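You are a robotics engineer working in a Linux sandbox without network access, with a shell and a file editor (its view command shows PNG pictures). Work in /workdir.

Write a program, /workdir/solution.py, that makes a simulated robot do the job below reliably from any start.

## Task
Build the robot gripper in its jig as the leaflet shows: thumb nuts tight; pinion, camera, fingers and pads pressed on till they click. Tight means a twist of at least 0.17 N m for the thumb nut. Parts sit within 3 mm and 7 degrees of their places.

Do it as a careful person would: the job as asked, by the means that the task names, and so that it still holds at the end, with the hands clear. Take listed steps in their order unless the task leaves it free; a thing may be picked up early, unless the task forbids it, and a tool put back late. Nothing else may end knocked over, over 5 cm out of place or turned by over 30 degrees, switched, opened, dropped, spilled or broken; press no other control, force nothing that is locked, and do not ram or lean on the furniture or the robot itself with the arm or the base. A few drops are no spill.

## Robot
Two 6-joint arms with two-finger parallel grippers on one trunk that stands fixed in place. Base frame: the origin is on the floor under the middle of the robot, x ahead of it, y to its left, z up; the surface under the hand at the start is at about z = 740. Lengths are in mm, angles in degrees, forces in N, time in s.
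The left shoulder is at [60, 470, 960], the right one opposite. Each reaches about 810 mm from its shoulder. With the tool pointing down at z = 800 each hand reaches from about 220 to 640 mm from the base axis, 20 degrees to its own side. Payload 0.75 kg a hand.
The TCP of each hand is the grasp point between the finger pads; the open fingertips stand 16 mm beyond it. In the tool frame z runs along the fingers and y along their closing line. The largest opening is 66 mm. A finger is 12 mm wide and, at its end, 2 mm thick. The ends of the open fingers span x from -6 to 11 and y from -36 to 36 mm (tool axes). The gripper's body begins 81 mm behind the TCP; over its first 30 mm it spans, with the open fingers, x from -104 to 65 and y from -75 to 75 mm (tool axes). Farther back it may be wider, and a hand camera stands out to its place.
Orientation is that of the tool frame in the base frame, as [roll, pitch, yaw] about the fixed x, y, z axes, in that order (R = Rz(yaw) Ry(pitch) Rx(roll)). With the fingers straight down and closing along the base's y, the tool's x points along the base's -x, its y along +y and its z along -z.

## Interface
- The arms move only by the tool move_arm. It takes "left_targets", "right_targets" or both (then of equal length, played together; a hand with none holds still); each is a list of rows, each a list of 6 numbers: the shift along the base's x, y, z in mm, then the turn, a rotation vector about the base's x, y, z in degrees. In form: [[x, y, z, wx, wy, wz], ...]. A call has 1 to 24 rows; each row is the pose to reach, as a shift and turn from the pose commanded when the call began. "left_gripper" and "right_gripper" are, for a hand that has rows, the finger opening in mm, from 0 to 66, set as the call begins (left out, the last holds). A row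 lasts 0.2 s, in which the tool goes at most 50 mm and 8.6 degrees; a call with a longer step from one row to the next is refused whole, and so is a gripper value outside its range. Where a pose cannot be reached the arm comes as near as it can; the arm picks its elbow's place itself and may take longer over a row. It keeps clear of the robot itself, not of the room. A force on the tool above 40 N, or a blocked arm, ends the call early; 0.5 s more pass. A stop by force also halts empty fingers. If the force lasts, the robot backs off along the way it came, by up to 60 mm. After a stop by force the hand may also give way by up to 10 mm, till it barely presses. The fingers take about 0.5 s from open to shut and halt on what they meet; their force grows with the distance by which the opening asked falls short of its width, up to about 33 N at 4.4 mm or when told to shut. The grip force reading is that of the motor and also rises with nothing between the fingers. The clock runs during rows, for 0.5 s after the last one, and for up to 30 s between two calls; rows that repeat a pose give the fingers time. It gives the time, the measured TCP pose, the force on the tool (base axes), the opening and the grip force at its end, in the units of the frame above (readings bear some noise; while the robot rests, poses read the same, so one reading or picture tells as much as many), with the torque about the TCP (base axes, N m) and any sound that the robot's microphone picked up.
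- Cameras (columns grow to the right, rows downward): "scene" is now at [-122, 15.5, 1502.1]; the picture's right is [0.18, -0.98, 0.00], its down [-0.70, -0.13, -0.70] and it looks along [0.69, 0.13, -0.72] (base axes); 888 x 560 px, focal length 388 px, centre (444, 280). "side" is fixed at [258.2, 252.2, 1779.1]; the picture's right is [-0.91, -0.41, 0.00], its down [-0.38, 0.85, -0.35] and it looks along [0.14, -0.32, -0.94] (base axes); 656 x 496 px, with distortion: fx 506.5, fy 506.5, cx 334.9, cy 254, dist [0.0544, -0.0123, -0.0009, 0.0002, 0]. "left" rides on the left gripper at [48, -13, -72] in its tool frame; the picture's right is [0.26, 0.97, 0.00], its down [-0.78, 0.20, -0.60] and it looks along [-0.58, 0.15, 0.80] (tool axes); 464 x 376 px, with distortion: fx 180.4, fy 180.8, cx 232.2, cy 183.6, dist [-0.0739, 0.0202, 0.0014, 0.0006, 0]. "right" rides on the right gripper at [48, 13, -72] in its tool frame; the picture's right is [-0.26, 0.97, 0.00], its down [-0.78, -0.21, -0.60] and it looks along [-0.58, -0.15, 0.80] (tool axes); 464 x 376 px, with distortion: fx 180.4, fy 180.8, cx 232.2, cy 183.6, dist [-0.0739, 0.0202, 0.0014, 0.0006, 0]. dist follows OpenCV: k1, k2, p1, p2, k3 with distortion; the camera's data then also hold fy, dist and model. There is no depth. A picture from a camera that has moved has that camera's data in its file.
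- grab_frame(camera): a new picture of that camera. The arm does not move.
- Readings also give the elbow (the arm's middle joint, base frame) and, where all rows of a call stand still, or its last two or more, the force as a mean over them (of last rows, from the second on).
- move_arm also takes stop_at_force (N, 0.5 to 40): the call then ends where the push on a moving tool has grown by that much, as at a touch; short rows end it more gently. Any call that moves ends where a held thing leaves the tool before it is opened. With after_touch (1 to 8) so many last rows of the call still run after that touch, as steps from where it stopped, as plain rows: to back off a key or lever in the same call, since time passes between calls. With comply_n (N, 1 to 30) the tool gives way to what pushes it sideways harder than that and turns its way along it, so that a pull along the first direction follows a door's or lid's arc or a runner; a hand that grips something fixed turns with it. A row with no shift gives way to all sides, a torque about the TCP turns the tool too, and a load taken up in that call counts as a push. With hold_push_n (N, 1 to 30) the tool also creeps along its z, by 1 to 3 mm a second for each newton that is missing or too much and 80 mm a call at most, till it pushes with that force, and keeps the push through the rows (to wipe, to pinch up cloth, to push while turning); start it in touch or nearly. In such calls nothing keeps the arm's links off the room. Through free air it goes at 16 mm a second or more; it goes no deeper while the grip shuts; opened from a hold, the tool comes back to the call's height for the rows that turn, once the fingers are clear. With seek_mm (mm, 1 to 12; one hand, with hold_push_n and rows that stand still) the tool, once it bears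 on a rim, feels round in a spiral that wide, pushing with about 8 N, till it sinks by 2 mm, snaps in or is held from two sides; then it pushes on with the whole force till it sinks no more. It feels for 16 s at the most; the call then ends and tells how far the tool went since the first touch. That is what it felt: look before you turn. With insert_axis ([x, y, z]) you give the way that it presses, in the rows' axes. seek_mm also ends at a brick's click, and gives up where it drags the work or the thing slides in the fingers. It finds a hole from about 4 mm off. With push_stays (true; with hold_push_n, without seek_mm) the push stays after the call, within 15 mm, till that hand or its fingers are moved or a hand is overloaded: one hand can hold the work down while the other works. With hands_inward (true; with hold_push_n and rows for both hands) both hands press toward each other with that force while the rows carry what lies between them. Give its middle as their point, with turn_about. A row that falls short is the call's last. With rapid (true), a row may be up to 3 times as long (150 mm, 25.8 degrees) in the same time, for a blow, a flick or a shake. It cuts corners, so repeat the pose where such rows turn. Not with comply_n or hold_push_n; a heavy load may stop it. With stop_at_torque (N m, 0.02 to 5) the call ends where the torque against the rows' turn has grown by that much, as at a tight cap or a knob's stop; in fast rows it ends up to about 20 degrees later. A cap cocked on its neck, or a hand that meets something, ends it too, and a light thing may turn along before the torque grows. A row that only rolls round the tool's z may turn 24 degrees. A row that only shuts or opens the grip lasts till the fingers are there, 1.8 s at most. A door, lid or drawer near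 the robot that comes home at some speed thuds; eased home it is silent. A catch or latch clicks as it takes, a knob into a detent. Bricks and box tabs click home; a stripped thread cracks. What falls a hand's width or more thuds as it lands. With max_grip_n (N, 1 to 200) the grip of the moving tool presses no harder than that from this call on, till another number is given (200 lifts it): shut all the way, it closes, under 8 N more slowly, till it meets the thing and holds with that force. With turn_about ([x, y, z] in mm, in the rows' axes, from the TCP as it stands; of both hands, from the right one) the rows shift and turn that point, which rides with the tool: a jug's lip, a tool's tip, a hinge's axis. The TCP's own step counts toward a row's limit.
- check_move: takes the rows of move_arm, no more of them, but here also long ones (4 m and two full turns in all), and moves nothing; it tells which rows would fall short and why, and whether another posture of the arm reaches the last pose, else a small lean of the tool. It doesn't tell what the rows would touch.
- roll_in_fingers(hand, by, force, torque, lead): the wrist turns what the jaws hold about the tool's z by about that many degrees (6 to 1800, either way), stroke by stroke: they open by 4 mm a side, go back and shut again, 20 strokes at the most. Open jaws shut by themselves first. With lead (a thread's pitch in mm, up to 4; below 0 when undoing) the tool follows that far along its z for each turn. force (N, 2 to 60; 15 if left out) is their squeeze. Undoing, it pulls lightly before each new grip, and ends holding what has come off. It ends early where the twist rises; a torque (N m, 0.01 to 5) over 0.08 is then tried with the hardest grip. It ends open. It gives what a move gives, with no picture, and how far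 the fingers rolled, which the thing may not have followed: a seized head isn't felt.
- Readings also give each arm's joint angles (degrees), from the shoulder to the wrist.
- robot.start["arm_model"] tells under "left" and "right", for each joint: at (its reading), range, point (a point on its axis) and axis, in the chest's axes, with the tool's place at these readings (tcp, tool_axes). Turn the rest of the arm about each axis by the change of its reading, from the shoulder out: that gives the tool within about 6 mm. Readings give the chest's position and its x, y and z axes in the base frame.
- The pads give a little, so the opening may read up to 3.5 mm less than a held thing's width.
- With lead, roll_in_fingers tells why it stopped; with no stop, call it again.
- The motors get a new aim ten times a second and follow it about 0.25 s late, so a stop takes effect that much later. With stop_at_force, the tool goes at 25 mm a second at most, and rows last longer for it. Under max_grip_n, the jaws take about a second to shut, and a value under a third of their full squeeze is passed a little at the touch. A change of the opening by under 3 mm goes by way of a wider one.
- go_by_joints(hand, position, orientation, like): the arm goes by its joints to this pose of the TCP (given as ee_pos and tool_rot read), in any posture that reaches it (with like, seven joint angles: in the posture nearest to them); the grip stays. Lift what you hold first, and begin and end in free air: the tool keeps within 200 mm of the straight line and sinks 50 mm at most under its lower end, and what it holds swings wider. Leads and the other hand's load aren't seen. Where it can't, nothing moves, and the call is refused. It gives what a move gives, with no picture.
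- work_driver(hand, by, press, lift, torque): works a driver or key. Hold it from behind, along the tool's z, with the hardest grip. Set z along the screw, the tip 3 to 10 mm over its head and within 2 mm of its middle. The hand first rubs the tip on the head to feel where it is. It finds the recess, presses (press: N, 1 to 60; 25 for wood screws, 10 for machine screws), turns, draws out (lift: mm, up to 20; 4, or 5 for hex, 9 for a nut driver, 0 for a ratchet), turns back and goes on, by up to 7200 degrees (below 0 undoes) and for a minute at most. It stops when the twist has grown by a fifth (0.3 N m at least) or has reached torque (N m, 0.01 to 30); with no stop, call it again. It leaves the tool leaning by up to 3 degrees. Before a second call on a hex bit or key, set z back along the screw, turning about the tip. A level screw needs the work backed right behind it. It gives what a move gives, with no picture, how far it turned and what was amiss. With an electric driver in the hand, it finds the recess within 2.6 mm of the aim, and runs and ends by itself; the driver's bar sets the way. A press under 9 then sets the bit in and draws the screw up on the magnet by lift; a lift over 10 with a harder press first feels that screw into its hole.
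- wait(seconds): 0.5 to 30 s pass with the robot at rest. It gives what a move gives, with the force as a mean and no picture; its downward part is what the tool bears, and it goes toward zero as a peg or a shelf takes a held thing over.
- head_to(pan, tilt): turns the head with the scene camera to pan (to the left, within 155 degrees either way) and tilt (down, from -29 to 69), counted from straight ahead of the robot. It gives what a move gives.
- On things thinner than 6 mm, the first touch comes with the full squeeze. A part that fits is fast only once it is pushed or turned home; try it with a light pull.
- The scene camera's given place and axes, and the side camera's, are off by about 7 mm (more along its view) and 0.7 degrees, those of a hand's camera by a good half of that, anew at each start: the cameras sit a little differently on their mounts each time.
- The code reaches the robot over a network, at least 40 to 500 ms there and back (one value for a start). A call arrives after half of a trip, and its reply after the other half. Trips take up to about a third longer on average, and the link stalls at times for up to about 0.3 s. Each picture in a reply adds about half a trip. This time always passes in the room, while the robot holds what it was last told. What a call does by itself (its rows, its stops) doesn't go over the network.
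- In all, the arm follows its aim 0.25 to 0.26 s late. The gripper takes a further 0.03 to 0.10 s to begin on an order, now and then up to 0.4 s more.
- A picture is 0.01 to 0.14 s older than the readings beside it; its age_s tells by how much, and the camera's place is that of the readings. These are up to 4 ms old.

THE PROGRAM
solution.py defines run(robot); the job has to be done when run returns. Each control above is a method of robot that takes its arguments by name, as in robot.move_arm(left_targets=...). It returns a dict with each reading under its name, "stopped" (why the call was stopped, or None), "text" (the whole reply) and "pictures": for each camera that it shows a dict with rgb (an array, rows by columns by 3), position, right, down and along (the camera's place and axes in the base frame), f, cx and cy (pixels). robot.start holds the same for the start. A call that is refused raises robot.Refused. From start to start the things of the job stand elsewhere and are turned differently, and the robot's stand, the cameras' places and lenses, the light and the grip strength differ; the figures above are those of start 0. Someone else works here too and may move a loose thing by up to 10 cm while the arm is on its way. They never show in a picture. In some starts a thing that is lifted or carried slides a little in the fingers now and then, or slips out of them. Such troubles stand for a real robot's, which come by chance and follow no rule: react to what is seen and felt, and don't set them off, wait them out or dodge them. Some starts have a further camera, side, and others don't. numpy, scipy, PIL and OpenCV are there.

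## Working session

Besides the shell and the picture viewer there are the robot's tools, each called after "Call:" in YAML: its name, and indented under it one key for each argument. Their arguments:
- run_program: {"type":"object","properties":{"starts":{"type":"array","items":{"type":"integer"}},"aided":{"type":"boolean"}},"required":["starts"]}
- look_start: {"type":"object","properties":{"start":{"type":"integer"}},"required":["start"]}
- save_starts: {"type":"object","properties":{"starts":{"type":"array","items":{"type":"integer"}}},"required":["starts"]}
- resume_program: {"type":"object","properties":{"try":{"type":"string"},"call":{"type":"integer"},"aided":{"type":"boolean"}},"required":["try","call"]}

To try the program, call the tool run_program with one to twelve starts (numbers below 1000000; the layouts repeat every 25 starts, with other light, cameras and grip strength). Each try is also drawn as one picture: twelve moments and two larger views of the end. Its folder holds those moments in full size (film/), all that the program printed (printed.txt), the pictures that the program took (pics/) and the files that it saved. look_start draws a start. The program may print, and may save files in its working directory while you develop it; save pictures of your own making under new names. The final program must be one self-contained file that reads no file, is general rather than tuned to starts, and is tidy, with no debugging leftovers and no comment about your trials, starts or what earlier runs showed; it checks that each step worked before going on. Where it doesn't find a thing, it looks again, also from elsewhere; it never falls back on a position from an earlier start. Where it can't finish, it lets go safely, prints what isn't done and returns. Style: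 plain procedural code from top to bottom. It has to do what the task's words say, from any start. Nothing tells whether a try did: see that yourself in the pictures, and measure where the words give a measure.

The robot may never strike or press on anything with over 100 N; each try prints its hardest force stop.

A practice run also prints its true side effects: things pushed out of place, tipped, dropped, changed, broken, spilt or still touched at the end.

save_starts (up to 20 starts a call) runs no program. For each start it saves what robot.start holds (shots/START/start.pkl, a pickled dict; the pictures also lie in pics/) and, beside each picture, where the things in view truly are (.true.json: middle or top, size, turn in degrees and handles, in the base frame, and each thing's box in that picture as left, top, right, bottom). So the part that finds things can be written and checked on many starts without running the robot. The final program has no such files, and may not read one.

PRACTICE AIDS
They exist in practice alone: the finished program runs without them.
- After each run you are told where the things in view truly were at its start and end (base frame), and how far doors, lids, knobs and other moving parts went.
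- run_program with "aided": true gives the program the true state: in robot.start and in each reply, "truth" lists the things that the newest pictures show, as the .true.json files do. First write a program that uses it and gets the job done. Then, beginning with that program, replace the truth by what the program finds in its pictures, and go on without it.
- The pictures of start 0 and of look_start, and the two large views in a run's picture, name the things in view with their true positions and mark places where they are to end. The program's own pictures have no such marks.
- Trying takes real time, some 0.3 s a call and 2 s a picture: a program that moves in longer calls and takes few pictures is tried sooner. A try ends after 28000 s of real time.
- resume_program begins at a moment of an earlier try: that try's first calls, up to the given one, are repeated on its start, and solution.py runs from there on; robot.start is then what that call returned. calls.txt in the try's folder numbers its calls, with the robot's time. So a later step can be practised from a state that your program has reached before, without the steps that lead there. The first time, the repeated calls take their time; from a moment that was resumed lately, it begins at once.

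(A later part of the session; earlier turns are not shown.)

```bash
cd /workdir && grep -v "   obs" runs/025*/log.txt | grep -vE "opening|CHECK|  put|left at" | cut -c1-250 | head -120
```

```text
[104] [('battery', 0.82), ('controller', 0.84), ('servo', 0.7), ('deck', 0.82), ('pinion', 0.73), ('blue rack', 0.74), ('orange rack', 0.75), ('spacer', 0.83), ('spacer', 0.8), ('roller', 0.59), ('roller', 0.54), ('cover', 0.72), ('palm camera', 0.76
[135] PART battery True 0.86 [342.29 274.   740.  ] 106
[135]  hop left 18 lean 0 False [ -51.   25.  114.    2.   40. -143.]
[155]   pick miss [ 1.26 -0.34 -0.75 -0.39 -0.26  0.12]
[159]   in hand [-1.38  0.12  0.63  0.67  0.04 -0.37] 16.9
[169]   SLID 0.43
[177]  hop right 18 lean 40 True [  54.   62.   49.  -44.   48. -111.]
[200]   pick miss [-0.3  -1.33  1.04 -0.77  0.41  0.18]
[203]   in hand [-0.01  2.94  0.54  1.47  0.15  0.78] 16.9
[228]   over 2 [-2.58  0.72  0.67 -0.45 -0.27  0.03] doubt [0.27 0.23 0.24]
[233]   over 2 [-2.37 -2.14  1.33 -0.05 -0.23  0.11] doubt [0.3  0.26 0.26]
[239]   over 2 [-1.06 -0.01  2.66 -0.03 -0.16  0.04] doubt [0.3  0.25 0.26]
[241]   land [-1.4  -0.52 -3.08  0.05 -0.47 -0.24]
[243]   bear 0.5 [  1.92   1.04 -11.88  -0.01   0.49   0.37] [0.0, 1.0, 3.5] False
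[243]   held at [  0.3    0.85 -11.74   0.41   1.08   0.12]
[248] SEATED battery 0.99 [ 0.38 -0.19  1.2   0.12 -0.44  0.41]
[274] PART controller True 0.8 [391.91 217.37 740.  ] 95
[274]  hop left 14 lean 0 False [-55.  40.  85.   2.  55.  32.]
[299]   pick miss [ 0.65 -1.32 -0.74 -0.14 -0.3   0.19]
[303]   in hand [-1.16 -0.4   0.05 -0.46  0.19 -0.16] 13.0
[317]  hop right 14 lean 16 True [  42.   56.   53.  -15.   57. -139.]
[333]   pick miss [ 0.45  0.45  0.4   0.11 -0.22  0.29]
[337]   in hand [ 0.4   0.04  0.09  0.06 -0.76 -0.18] 13.0
[354]   SLID 0.73
[360]   over 2 [-3.16 -1.15  1.78  0.32  0.15  0.04] doubt [0.29 0.33 0.27]
[363]   SLID 0.48
[366]   over 3 [-1.65  0.01  0.71 -0.3   0.04  0.16] doubt [0.54 0.38 0.33]
[368]   land [-0.43 -0.65 -2.6  -0.14 -0.28  0.12]
[370]   land [-0.33 -0.86 -9.85 -0.26 -0.27  0.04]
[372]   bear 0.5 [-0.6   1.34 -4.04  0.18  0.41 -0.  ] [1.0, 2.2, 4.4] False
[372]   SLID 0.7
[372]   held at [ 1.49 -0.79 -7.19  0.48 -1.6  -0.1 ]
[377] SEATED controller 0.83 [ 0.04 -0.25  1.21 -0.08 -1.09  0.24]
[400] PART servo True 0.76 [409.62 157.04 740.  ] -106
[400]  hop left 20 lean 0 False [-55.  40.  85.   2.  55. -57.]
[419]   pick miss [-0.07 -0.07 -0.7  -0.2  -0.11 -0.07]
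[423]   in hand [-0.5   0.49  0.42  0.65  0.87 -1.  ] 19.1
[436]  hop right 40 lean 24 True [  47.   59.   48.  -23.   55. -130.]
[464]   pick miss [ 0.45  0.61  1.28 -0.08  0.1  -0.16]
[468]   in hand [-0.21 -0.09 -0.93  0.32  0.02  0.29] 39.2
[494]   over 2 [-1.8  -1.48  2.55 -0.18 -0.32  0.14] doubt [0.27 0.25 0.26]
[497]   SLID 0.63
[500]   over 3 [-0.96 -1.    2.83  0.47 -0.25  0.07] doubt [0.29 0.26 0.26]
[506]   over 2 [-2.44 -0.38  0.38 -0.26 -0.21 -0.05] doubt [0.3  0.29 0.29]
[513]   over 3 [-2.07 -0.32  0.46 -0.17  0.31 -0.06] doubt [0.29 0.28 0.27]
[514]   land [-1.8  -1.46 -2.9  -0.2  -0.09 -0.02]
[516]   land [-1.92 -1.76 -7.95 -0.19 -0.09 -0.31]
[518]   bear 0.5 [ 0.79  2.06 -7.68  0.17  0.27  0.14] [2.6, 3.4, 6.8] False
[518]   held at [-0.4   0.53 -7.59  0.29  0.35  0.29]
[524] SEATED servo 0.72 [-0.84  0.7   1.31 -0.56 -0.39 -0.07]
[530] cpu 40
```

```bash
cd /workdir; wc -l dev/src/*; cat dev/harness.py; cat dev/exp_build.py; cat dev/ed.py
```

```text
  207 dev/src/a_geom.py
  138 dev/src/b_shapes.py
  173 dev/src/c_vision.py
  184 dev/src/d_world.py
  193 dev/src/e_arms.py
   76 dev/src/f_look.py
  182 dev/src/g_find.py
  251 dev/src/h_plan.py
  236 dev/src/i_work.py
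   71 dev/src/j_main.py
 1711 total
"""development wrapper: logs calls, saves pictures with the state of the filter"""
import sys,time,traceback
sys.path.insert(0,'/workdir/dev')
import lib
from lib import *
cv2.setNumThreads(1)
LF=open('log.txt','w');PF=open('pics.pks','wb');OF=open('obs.pks','wb');MOVES=[];NP=[0]
def log(*a): print(f"[{world.reply['time_s']:.0f}]",*a,file=LF,flush=True)
lib.log=log
_snap,_drive,_observe=lib.snap,lib.drive,lib.observe
TAG=['']
def scene_state(): return [(b.kind,b.T.copy(),b.parent.opening if b.kind=='hand' else None) for b in solid_bodies()]
def snap(arm):
    v=_snap(arm)
    pickle.dump(dict(jpg=cv2.imencode('.jpg',v.rgb[...,::-1],[cv2.IMWRITE_JPEG_QUALITY,98,cv2.IMWRITE_JPEG_SAMPLING_FACTOR,cv2.IMWRITE_JPEG_SAMPLING_FACTOR_444])[1],f=v.f,c=v.c,dist=v.dist,T=v.T,tool=arm.tool.T,op=arm.opening,cam=arm.hand,tag=TAG[0],n=NP[0],t=world.reply['time_s'],bodies=scene_state()),PF);PF.flush()
    v.n=NP[0];NP[0]+=1;return v
def drive(arm,aims,*a,**k):
    q0,a0=arm.q,arm.aim;r=_drive(arm,aims,*a,**k);MOVES.append(dict(h=arm.hand,q0=q0,a0=a0,aim=arm.aim,q=arm.q,tag=TAG[0],t=world.reply['time_s'],pose=read_pose(arm.hand),args=(a,k),reply={x:y for x,y in world.reply.items() if x not in('pictures','truth')}))
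    if not r:log('SHORT',q0,aims[-1],arm.q)
    return r
def observe(view,body,*a,**k):
    T=inverse(view.camera.T)@body.T;f=_observe(view,body,*a,**k)
    if f is not None and k.get('keep',True):
        pickle.dump((getattr(view,'n',-1),body.kind,inverse(view.camera.T)@body.T,f),OF);OF.flush()
        B=view.camera.T@T;log('   obs',getattr(view,'n','-'),getattr(view.camera.parent.parent,'hand','s')[0],body.kind,round(f,2),offset(B,body.T))
    return f
lib.snap,lib.drive,lib.observe=snap,drive,observe
def guarded(f):
    def run(robot):
        try:f(robot)
        except Exception:print(traceback.format_exc()[-600:]);log(traceback.format_exc())
        finally:pickle.dump(MOVES,open('moves.pkl','wb'));log('cpu',round(time.process_time()))
    return run
class Counted:
    def __init__(s,robot,n=0):s.r=robot;s.n=n;s.start=robot.start;s.Refused=robot.Refused
    def __getattr__(s,k):
        def f(**a):
            s.n+=1;r=getattr(s.r,k)(**a)
            if k!='grab_frame':
                for l in r['text'].split('\n'):
                    if any(w in l.lower() for w in('sound','heard','click','thud','crack','micro','slip','left the','reach','stopped')):log('SOUND',l[:300])
            if 'truth' in r:world.truth=r['truth']
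            return r
        return f
def checkpoint(name):
    d={k:v for k,v in vars(world).items() if k!='robot'};d['reply']={k:v for k,v in d['reply'].items() if k!='pictures'}
    sh={b:b.shape for b in world.bodies}
    for b in sh:b.shape=None
    pickle.dump((world.robot.n,d),open(f'cp_{name}.pkl','wb'));log('CHECKPOINT',name,'call',world.robot.n)
    for b in sh:b.shape=sh[b]
def restore(robot,path):
    n,d=pickle.load(open(glob.glob('/workdir/runs/'+path)[0],'rb'));vars(world).update(d);world.robot=Counted(robot,n)
    for b in world.bodies:b.shape=shape_of(b.kind) if b.kind in MODELS else None
    for p,(kind,base,place,mouth,drop,fixing) in zip(world.parts,STEPS):
        if not p.built:vars(p.seat).update(local=standing(*place),mouth=mouth,drop=drop,fixing=fixing)
    take_reply(dict(d['reply'],text=''))
def said(name):
    return [(t['name'],t['centre'],t.get('yaw')) for t in getattr(world,'truth',[]) if name in t['name']]
import sys
sys.path.insert(0,'/workdir/dev')
from harness import *
@guarded
def run(robot):
    get_ready(Counted(robot))
    log([(p.kind,round(float(p.score),2)) if p.known else p.kind+' MISSING' for p in world.parts])
    for k,part in enumerate(world.parts[:3]):
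        checkpoint(k);TAG[0]=part.kind
        build_in(part)
    checkpoint(3)
import glob,re
def path(k):return glob.glob(f'/workdir/dev/src/{k}*.py')[0]
def rep(k,a,b,n=1):
    f=path(k);s=open(f).read();assert s.count(a)>=1 and (n==0 or s.count(a)==n),(s.count(a),a);open(f,'w').write(s.replace(a,b))
def fn(text,name=None):
    """replace (or delete, with text='') the top-level function of that name"""
    name=name or re.search(r'def (\w+)',text).group(1)
    for f in glob.glob('/workdir/dev/src/*.py'):
        s=open(f).read();m=re.search(r'^(@[^\n]*\n)?def '+name+r'\(.*?(?=^\S|\Z)',s,re.S|re.M)
        if m:open(f,'w').write(s[:m.start()]+(text.strip('\n')+'\n\n\n' if text else '')+s[m.end():]);return
    raise KeyError(name)
```

```bash
cd /workdir; cat dev/src/a_geom.py dev/src/b_shapes.py
```

```text
"""Builds the robot gripper in its jig, step by step as the leaflet shows."""
import functools
import itertools
from types import SimpleNamespace

import cv2
import numpy as np
from scipy.linalg import block_diag
from scipy.spatial import ConvexHull
from scipy.spatial.transform import Rotation


class Record(SimpleNamespace):
    """Named fields; two records are equal only if they are the same one."""
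    __eq__, __ne__, __hash__ = object.__eq__, object.__ne__, object.__hash__


class Trouble(Exception):
    """A step did not work."""


# ---------------------------------------------------------------- poses

UP = np.array([0.0, 0.0, 1.0])
DEG = np.pi / 180


def unit(v):
    return v / (np.linalg.norm(v, axis=-1, keepdims=True) + 1e-12)


def dot(a, b):
    return np.einsum("...i,...i->...", a, b)


def turn(x, y, z):
    """Rotation matrix of a rotation vector in degrees."""
    return cv2.Rodrigues(np.array([x, y, z], float) * DEG)[0]


def turn_vector(R):
    return Rotation.from_matrix(R).as_rotvec(degrees=True)


def frame(position=(0, 0, 0), R=np.eye(3)):
    T = np.eye(4)
    T[:3, :3], T[:3, 3] = R, position
    return T


def standing(x, y, z, yaw=0.0):
    return frame((x, y, z), turn(0, 0, yaw))


def inverse(T):
    return frame(-T[:3, :3].T @ T[:3, 3], T[:3, :3].T)


def apply(T, points):
    return np.asarray(points, float) @ T[:3, :3].T + T[:3, 3]


def raised(T, height):
    return frame(T[:3, 3] + height * UP, T[:3, :3])


def nudged(T, step):
    """T after a shift and a turn about its own origin, both in base axes."""
    return frame(T[:3, 3] + step[:3], turn(*step[3:]) @ T[:3, :3])


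def offset(A, B):
    """The step that takes pose A to pose B."""
    return np.r_[B[:3, 3] - A[:3, 3], turn_vector(B[:3, :3] @ A[:3, :3].T)]


def yaw_of(T):
    return np.arctan2(T[1, 0] - T[0, 1], T[0, 0] + T[1, 1]) / DEG


def tilt_of(T):
    return np.arccos(np.clip(T[2, 2], -1, 1)) / DEG


def wrap(angle, period=360.0):
    return (angle + period / 2) % period - period / 2


# ---------------------------------------------------------------- shapes made of convex solids

def rect(x0, x1, y0, y1, z):
    return np.array([[x0, y0, z], [x1, y0, z], [x1, y1, z], [x0, y1, z]], float)


def ring(radius, z, x=0.0, y=0.0, sides=16):
    a = (np.arange(sides) + 0.5) * 2 * np.pi / sides
    radius = radius * 2 / (1 + np.cos(np.pi / sides))
    return np.c_[x + radius * np.cos(a), y + radius * np.sin(a), np.full(sides, float(z))]


def box(stuff, x0, x1, y0, y1, z0, z1, fillet=0.0):
    return stuff, np.vstack([rect(x0, x1, y0, y1, z0), rect(x0, x1, y0, y1, z1)]), fillet


def lathe(stuff, profile, x=0.0, y=0.0):
    sides = 20 if max(r for r, _ in profile) > 5 else 12
    return stuff, np.vstack([ring(r, z, x, y, sides) for r, z in profile]), 0.0


def faces_and_edges(points):
    hull = ConvexHull(points)
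    planes, face = [], []
    for equation in hull.equations:
        same = [k for k, plane in enumerate(planes) if plane[:3] @ equation[:3] > 0.99999]
        face.append(same[0] if same else len(planes))
        if not same:
            planes.append(equation)
    edges = [(*sorted(set(hull.simplices[i]) & set(hull.simplices[j])), planes[face[i]][:3], planes[face[j]][:3])
             for i, around in enumerate(hull.neighbors) for j in around if face[i] < face[j]]
    return np.array(planes), edges


def gaps(shape, points):
    """Distance of points from each solid of a shape, below zero inside."""
    return np.maximum.reduceat(points @ shape.planes[:, :3].T + shape.planes[:, 3], shape.first, axis=1)


def make_shape(solids, rims=(), spacing=2.0):
    """Planes and edge samples of convex solids; rims are outlines of holes in faces that look up."""
    planes, edges, corners = [], [], []
    for number, (_, points, fillet) in enumerate(solids):
        own_planes, own_edges = faces_and_edges(points)
        planes.append(own_planes)
        edges += [(len(corners) + a, len(corners) + b, n, m, fillet, number) for a, b, n, m in own_edges]
        corners += list(points)
    for rim in rims:
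        edges += [(len(corners) + k, len(corners) + (k + 1) % len(rim), UP, UP, 0.0, -1) for k in range(len(rim))]
        corners += list(rim)
    corners, samples = np.array(corners), []
    for edge in edges:
        length = np.linalg.norm(corners[edge[0]] - corners[edge[1]])
        count = max(1, round(length / (spacing if length > 45 else min(spacing, 2.5))))
        samples += [(*edge, (k + 0.5) / count, length / count) for k in range(count)]
    a, b, n, m, fillet, owner, share, length = map(np.array, zip(*samples))
    middle = (corners.min(0) + corners.max(0)) / 2
    shape = Record(solids=solids, planes=np.vstack(planes), first=np.cumsum([0] + [len(p) for p in planes[:-1]]),
                   corners=corners, middle=middle, radius=np.linalg.norm(corners - middle, axis=1).max())
    at = corners[a] + share[:, None] * (corners[b] - corners[a])
    along = unit(corners[b] - corners[a])

    # An edge along which two solids of one stuff lie flush does not show.
    a_round = (np.arange(8) + 0.5) * np.pi / 4
    probes = at[:, None] + 0.15 * (np.cos(a_round)[:, None] * n[:, None]
                                   + np.sin(a_round)[:, None] * np.cross(along, n)[:, None])
    inside = (gaps(shape, probes.reshape(-1, 3)) < 0).reshape(len(at), 8, -1)
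    stuffs = np.array([solid[0] for solid in solids])
    alike = (inside & (stuffs[owner][:, None] == stuffs)[:, None]).any(2).sum(1)
    shared = inside.any(1).sum(1) > 1
    keep = (owner < 0) | ~((shared & (alike == 4)) | inside.any(2).all(1))
    smooth = (owner >= 0) & (dot(n, m) > 0.85)
    fields = dict(at=at, along=along, n=n, m=m, fillet=fillet * ~shared, smooth=smooth, length=length,
                  owner=owner, a=a, b=b, share=share)
    shape.edges = Record(**{key: value[keep] for key, value in fields.items()})

    # Probes are the points by which a shape is painted and tested for room.
    spread = (owner >= 0) & (np.linalg.norm(corners[b] - corners[a], axis=1) > 6) & (np.arange(len(at)) % 2 == 0)
    shape.probes = np.vstack([solid[1] for solid in solids] + [at[spread]])
    owners = np.r_[np.repeat(np.arange(len(solids)), [len(solid[1]) for solid in solids]), owner[spread]]
    shape.members = [np.flatnonzero(owners == number) for number in range(len(solids))]
    return shape


def least_gap(shape, points, cap):
    points = points[(abs(points - shape.middle) < shape.corners.max(0) - shape.middle + cap).all(1)]
    return min(gaps(shape, points).min(), cap) if len(points) else cap


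def clearance(shape, T, bodies, cap):
    """The least gap between a shape at a pose and some bodies, but no more than cap."""
    gap, middle = cap, apply(T, shape.middle)
    for body in bodies:
        if np.linalg.norm(apply(body.T, body.shape.middle) - middle) < shape.radius + body.shape.radius + cap:
            between = inverse(body.T) @ T
            gap = min(gap, least_gap(body.shape, apply(between, shape.probes), cap),
                      least_gap(shape, apply(inverse(between), body.shape.probes), cap))
    return gap


def cast(shape, T, eye, targets, grow=0.0):
    """Where rays from eye through targets enter a shape, as a share of the way there, and which solid."""
    origin = (eye - T[:3, 3]) @ T[:3, :3]
    rays = (targets - eye) @ T[:3, :3]
    share, which = np.full(len(rays), np.inf), np.zeros(len(rays), int)
    towards = shape.middle - origin
    near = towards @ towards - np.maximum(unit(rays) @ towards, 0) ** 2 < (shape.radius + abs(grow)) ** 2
    if near.any():
        normals = shape.planes[:, :3]
        height = (normals @ origin + shape.planes[:, 3] - grow).astype(np.float32)[:, None]
        slope = (normals @ rays[near].T + 1e-9).astype(np.float32)
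        t = -height / slope
        enter = np.maximum.reduceat(np.where(slope < 0, t, -np.inf), shape.first)
        leave = np.minimum.reduceat(np.where(slope > 0, t, np.inf), shape.first)
        enter[(enter > leave) | (enter < 0)] = np.inf
        share[near], which[near] = enter.min(0), enter.argmin(0)
    return share, which


# ---------------------------------------------------------------- the robot's hand, the jig and the parts

def finger_solids(opening):
    blade = [(x, y, 15.8) for x in (8.25, -1.6) for y in (0.1, 2.0)]
    blade += [(-27.5, 7.3, -57), (20.6, 6.1, -45), (-27.5, 28.5, -57), (20.6, 28.5, -45)]
    knuckle = [(17.5 + 9.9 * np.sin(a), y, -50 + 9.9 * np.cos(a)) for a in np.arange(-10, 170, 15) * DEG for y in (6.3, 26.6)]
    root = [(x, y, z) for x in (-18.7, 20.7) for y in (7.7, 24.5) for z in (-57, -85)]
    return [("robot", (np.array(points) + [0, opening / 2, 0]) * [1, side, 1], 0.0)
            for side in (-1, 1) for points in (blade, knuckle, root)]


def palm_solids(side):
    block = apply(frame((-81, 0, -104), turn(0, 25, 0)), box("", -21, 21, -22, 22, -24, 0)[1])
    camera = apply(frame((55, 15 * side, -82), turn(0, 0, 15 * side) @ turn(0, -37, 0)), box("", -9, 9, -9, 9, -9, 9)[1])
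    return [box("robot", -23, 24, -70, 70, -100, -81), box("robot", -62, 45, -30, 30, -135, -100),
            box("robot", -26, 26, -32, 32, -225, -135), ("robot", block, 0.0), ("robot", camera, 0.0)]


def jig_model():
    solids = [box("wood", -115, 115, -55.2, 55.2, 0, 7)]
    solids += [box("wood", 85.6 * s, 97.5 * s, -20, 20, 7, 22.8) for s in (-1, 1)]
    solids += [box("wood", 48.2 * s, 76 * s, 29.5 * t, 41.5 * t, 7, 22.8) for s in (-1, 1) for t in (-1, 1)]
    return solids, []


def housing_model():
    solids = [box("grey", -84.8, 84.8, -28.9, 28.9, 0, 36)]
    solids += [lathe("steel", [(2.9, 36), (2.9, 79), (2.3, 79.6)], x) for x in (-72, 72)]
    return solids, [rect(26.35, 41.65, -19.5, 19.5, 36), rect(-30.65, 10.65, -10.45, 10.45, 36),
                    rect(-59.55, -40.45, -16.5, 16.5, 36)]


def frustum(stuff, x, y, levels, shift=0.0):
    """A block of half widths x and y, drawn in by some millimetres at each of its levels."""
    return stuff, np.vstack([rect(shift - x + d, shift + x - d, d - y, y - d, z) for d, z in levels]), 0.0


def pack_model(stuff, x, y):
    return [frustum(stuff, x, y, [(1.1, 0), (0, 1.1), (0, 39.4)])], []


def servo_model():
    return [frustum("black", 19.85, 9.85, [(0.8, 0), (0, 0.8), (0, 8.8)]), box("red", -19.85, 19.85, -9.85, 9.85, 8.8, 28.6),
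            box("black", -19.85, 19.85, -9.85, 9.85, 28.6, 39), lathe("black", [(5.6, 39), (5.6, 44.4)], 10),
            lathe("brass", [(2.85, 44.4), (2.85, 53.9), (2.05, 54.9)], 10)], []


def deck_model():
    solids = [box("white", -84.9, 84.9, -28.9, 28.9, 0, 11.5)]
    solids += [lathe("steel", [(2.4, 11.5), (2.4, 21.5), (1.9, 22)], 0, y) for y in (-23.45, 23.45)]
    for s, t in itertools.product((-1, 1), (-1, 1)):
        solids += [box("white", 14.2 * s, 51.8 * s, 17.8 * t, 20.15 * t, 11.5, 16.25),
                   box("white", 13.2 * s, 19.8 * s, 6.05 * t, 8.35 * t, 11.5, 16.25)]
    return solids, [ring(6.4, 11.5), ring(3.7, 11.5, -72), ring(3.7, 11.5, 72)]


def cover_model():
    solids = [box("steel", -84.8, 84.8, -28.75, 28.75, 0, 7), lathe("steel", [(2.95, 7), (2.95, 14.3), (2.4, 14.9)])]
    return solids, [ring(3.8, 7, x) for x in (-72, 72)] + [rect(24.4 * s, 51.6 * s, -5.9, 5.9, 7) for s in (-1, 1)]


def tube_model(stuff, radius, height, bore):
    return [lathe(stuff, [(radius, 0.1), (radius, height)])], [ring(bore, height, sides=12)]


def rack_model(stuff):
    return [box(stuff, -62.85, -7.05, 9.3, 16.9, 0, 11.9), box(stuff, -7.05, 6.95, -6.9, 16.9, 0, 11.9),
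            box(stuff, -5, 5, -5, 5, 11.9, 32.3)], []


def camera_model():
    return [lathe("black", [(11.8, 0.2), (11.8, 13.8)]), lathe("black", [(7.25, 13.8), (7.25, 19)])], []


def nut_model():
    return [lathe("brass", [(7.45, 0), (7.45, 11.8)]), lathe("brass", [(11.7, 11.8), (11.7, 21.8)])], [ring(2.85, 21.8, sides=12)]


def finger_model(stuff):
    slope = np.vstack([rect(-10.8, 10.7, -10.5, 10.5, 16), rect(-10.8, 2.7, -10.5, 10.5, 39.9)])
    return [box(stuff, -10.8, 10.8, -10.75, 10.75, 0, 16, 1.0), (stuff, slope, 1.0),
            box(stuff, -8.65, -0.7, -7.95, 7.95, 39.9, 59.2)], []


def pad_model(stuff):
    a = (np.arange(12) + 0.5) * np.pi / 6
    x, y = 4.8 * np.sign(np.cos(a)) + 3.28 * np.cos(a), 8.8 * np.sign(np.sin(a)) + 3.28 * np.sin(a)
    return [(stuff, np.vstack([np.c_[x, y, np.full(12, z)] for z in (0.2, 25.9)]), 1.0)], []


MODELS = {"jig": jig_model(), "housing": housing_model(), "deck": deck_model(), "cover": cover_model(),
          "battery": pack_model("yellow", 9, 15.95), "controller": pack_model("green", 7, 18.9), "servo": servo_model(),
          "pinion": tube_model("brass", 9.3, 10.9, 2.95), "roller": tube_model("steel", 6.1, 11, 2.6),
          "spacer": tube_model("black", 7.75, 12.7, 3.2), "palm camera": camera_model(), "thumb nut": nut_model(),
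          "blue rack": rack_model("blue"), "orange rack": rack_model("orange"),
          "blue finger": finger_model("blue"), "orange finger": finger_model("orange"),
          "blue pad": pad_model("blue"), "orange pad": pad_model("orange"),
          "left palm": (palm_solids(-1), []), "right palm": (palm_solids(1), [])}


# The turn about its upright axis after which a part is the same again; 0 for round parts.
SYMMETRY = {"pinion": 0, "roller": 0, "spacer": 0, "palm camera": 0, "thumb nut": 0, "battery": 180, "controller": 180,
            "deck": 180, "cover": 180, "blue pad": 180, "orange pad": 180}


@functools.cache
def shape_of(kind):
    return make_shape(*MODELS[kind])


@functools.cache
def fingers_shape(opening):
    return make_shape(finger_solids(opening))


@functools.cache
def rests_of(kind):
    """The poses in which a part can rest with its middle over the origin, upright first."""
    shape = shape_of(kind)
    hulls = [ConvexHull(solid[1]) for solid in shape.solids]
    centre = np.average([hull.points.mean(0) for hull in hulls], 0, [hull.volume for hull in hulls])
    planes = faces_and_edges(shape.corners)[0]
    feet = centre - (planes @ np.r_[centre, 1])[:, None] * planes[:, :3]
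    downs = planes[(np.c_[feet, np.ones(len(feet))] @ planes.T).max(1) < 1e-3, :3]
    if SYMMETRY.get(kind) == 0:
        downs = [-UP, np.array([1.0, 0, 0])] + [UP] * (len(shape.solids) > 1)
    elif kind in SYMMETRY:
        downs = downs[downs @ [1, 0.1, 0] > -0.01]
    rests = []
    for down in sorted(downs, key=lambda d: d[2]):
        R = Rotation.align_vectors([-UP], [down])[0].as_matrix()
        heights = shape.corners @ R[2]
        foot = shape.corners[heights < heights.min() + 0.3]
        if SYMMETRY.get(kind) == 0 or np.linalg.svd(foot - foot.mean(0))[1][1] > 4:
            rests.append(frame((*-(R @ shape.middle)[:2], -heights.min()), R))
    return rests
```

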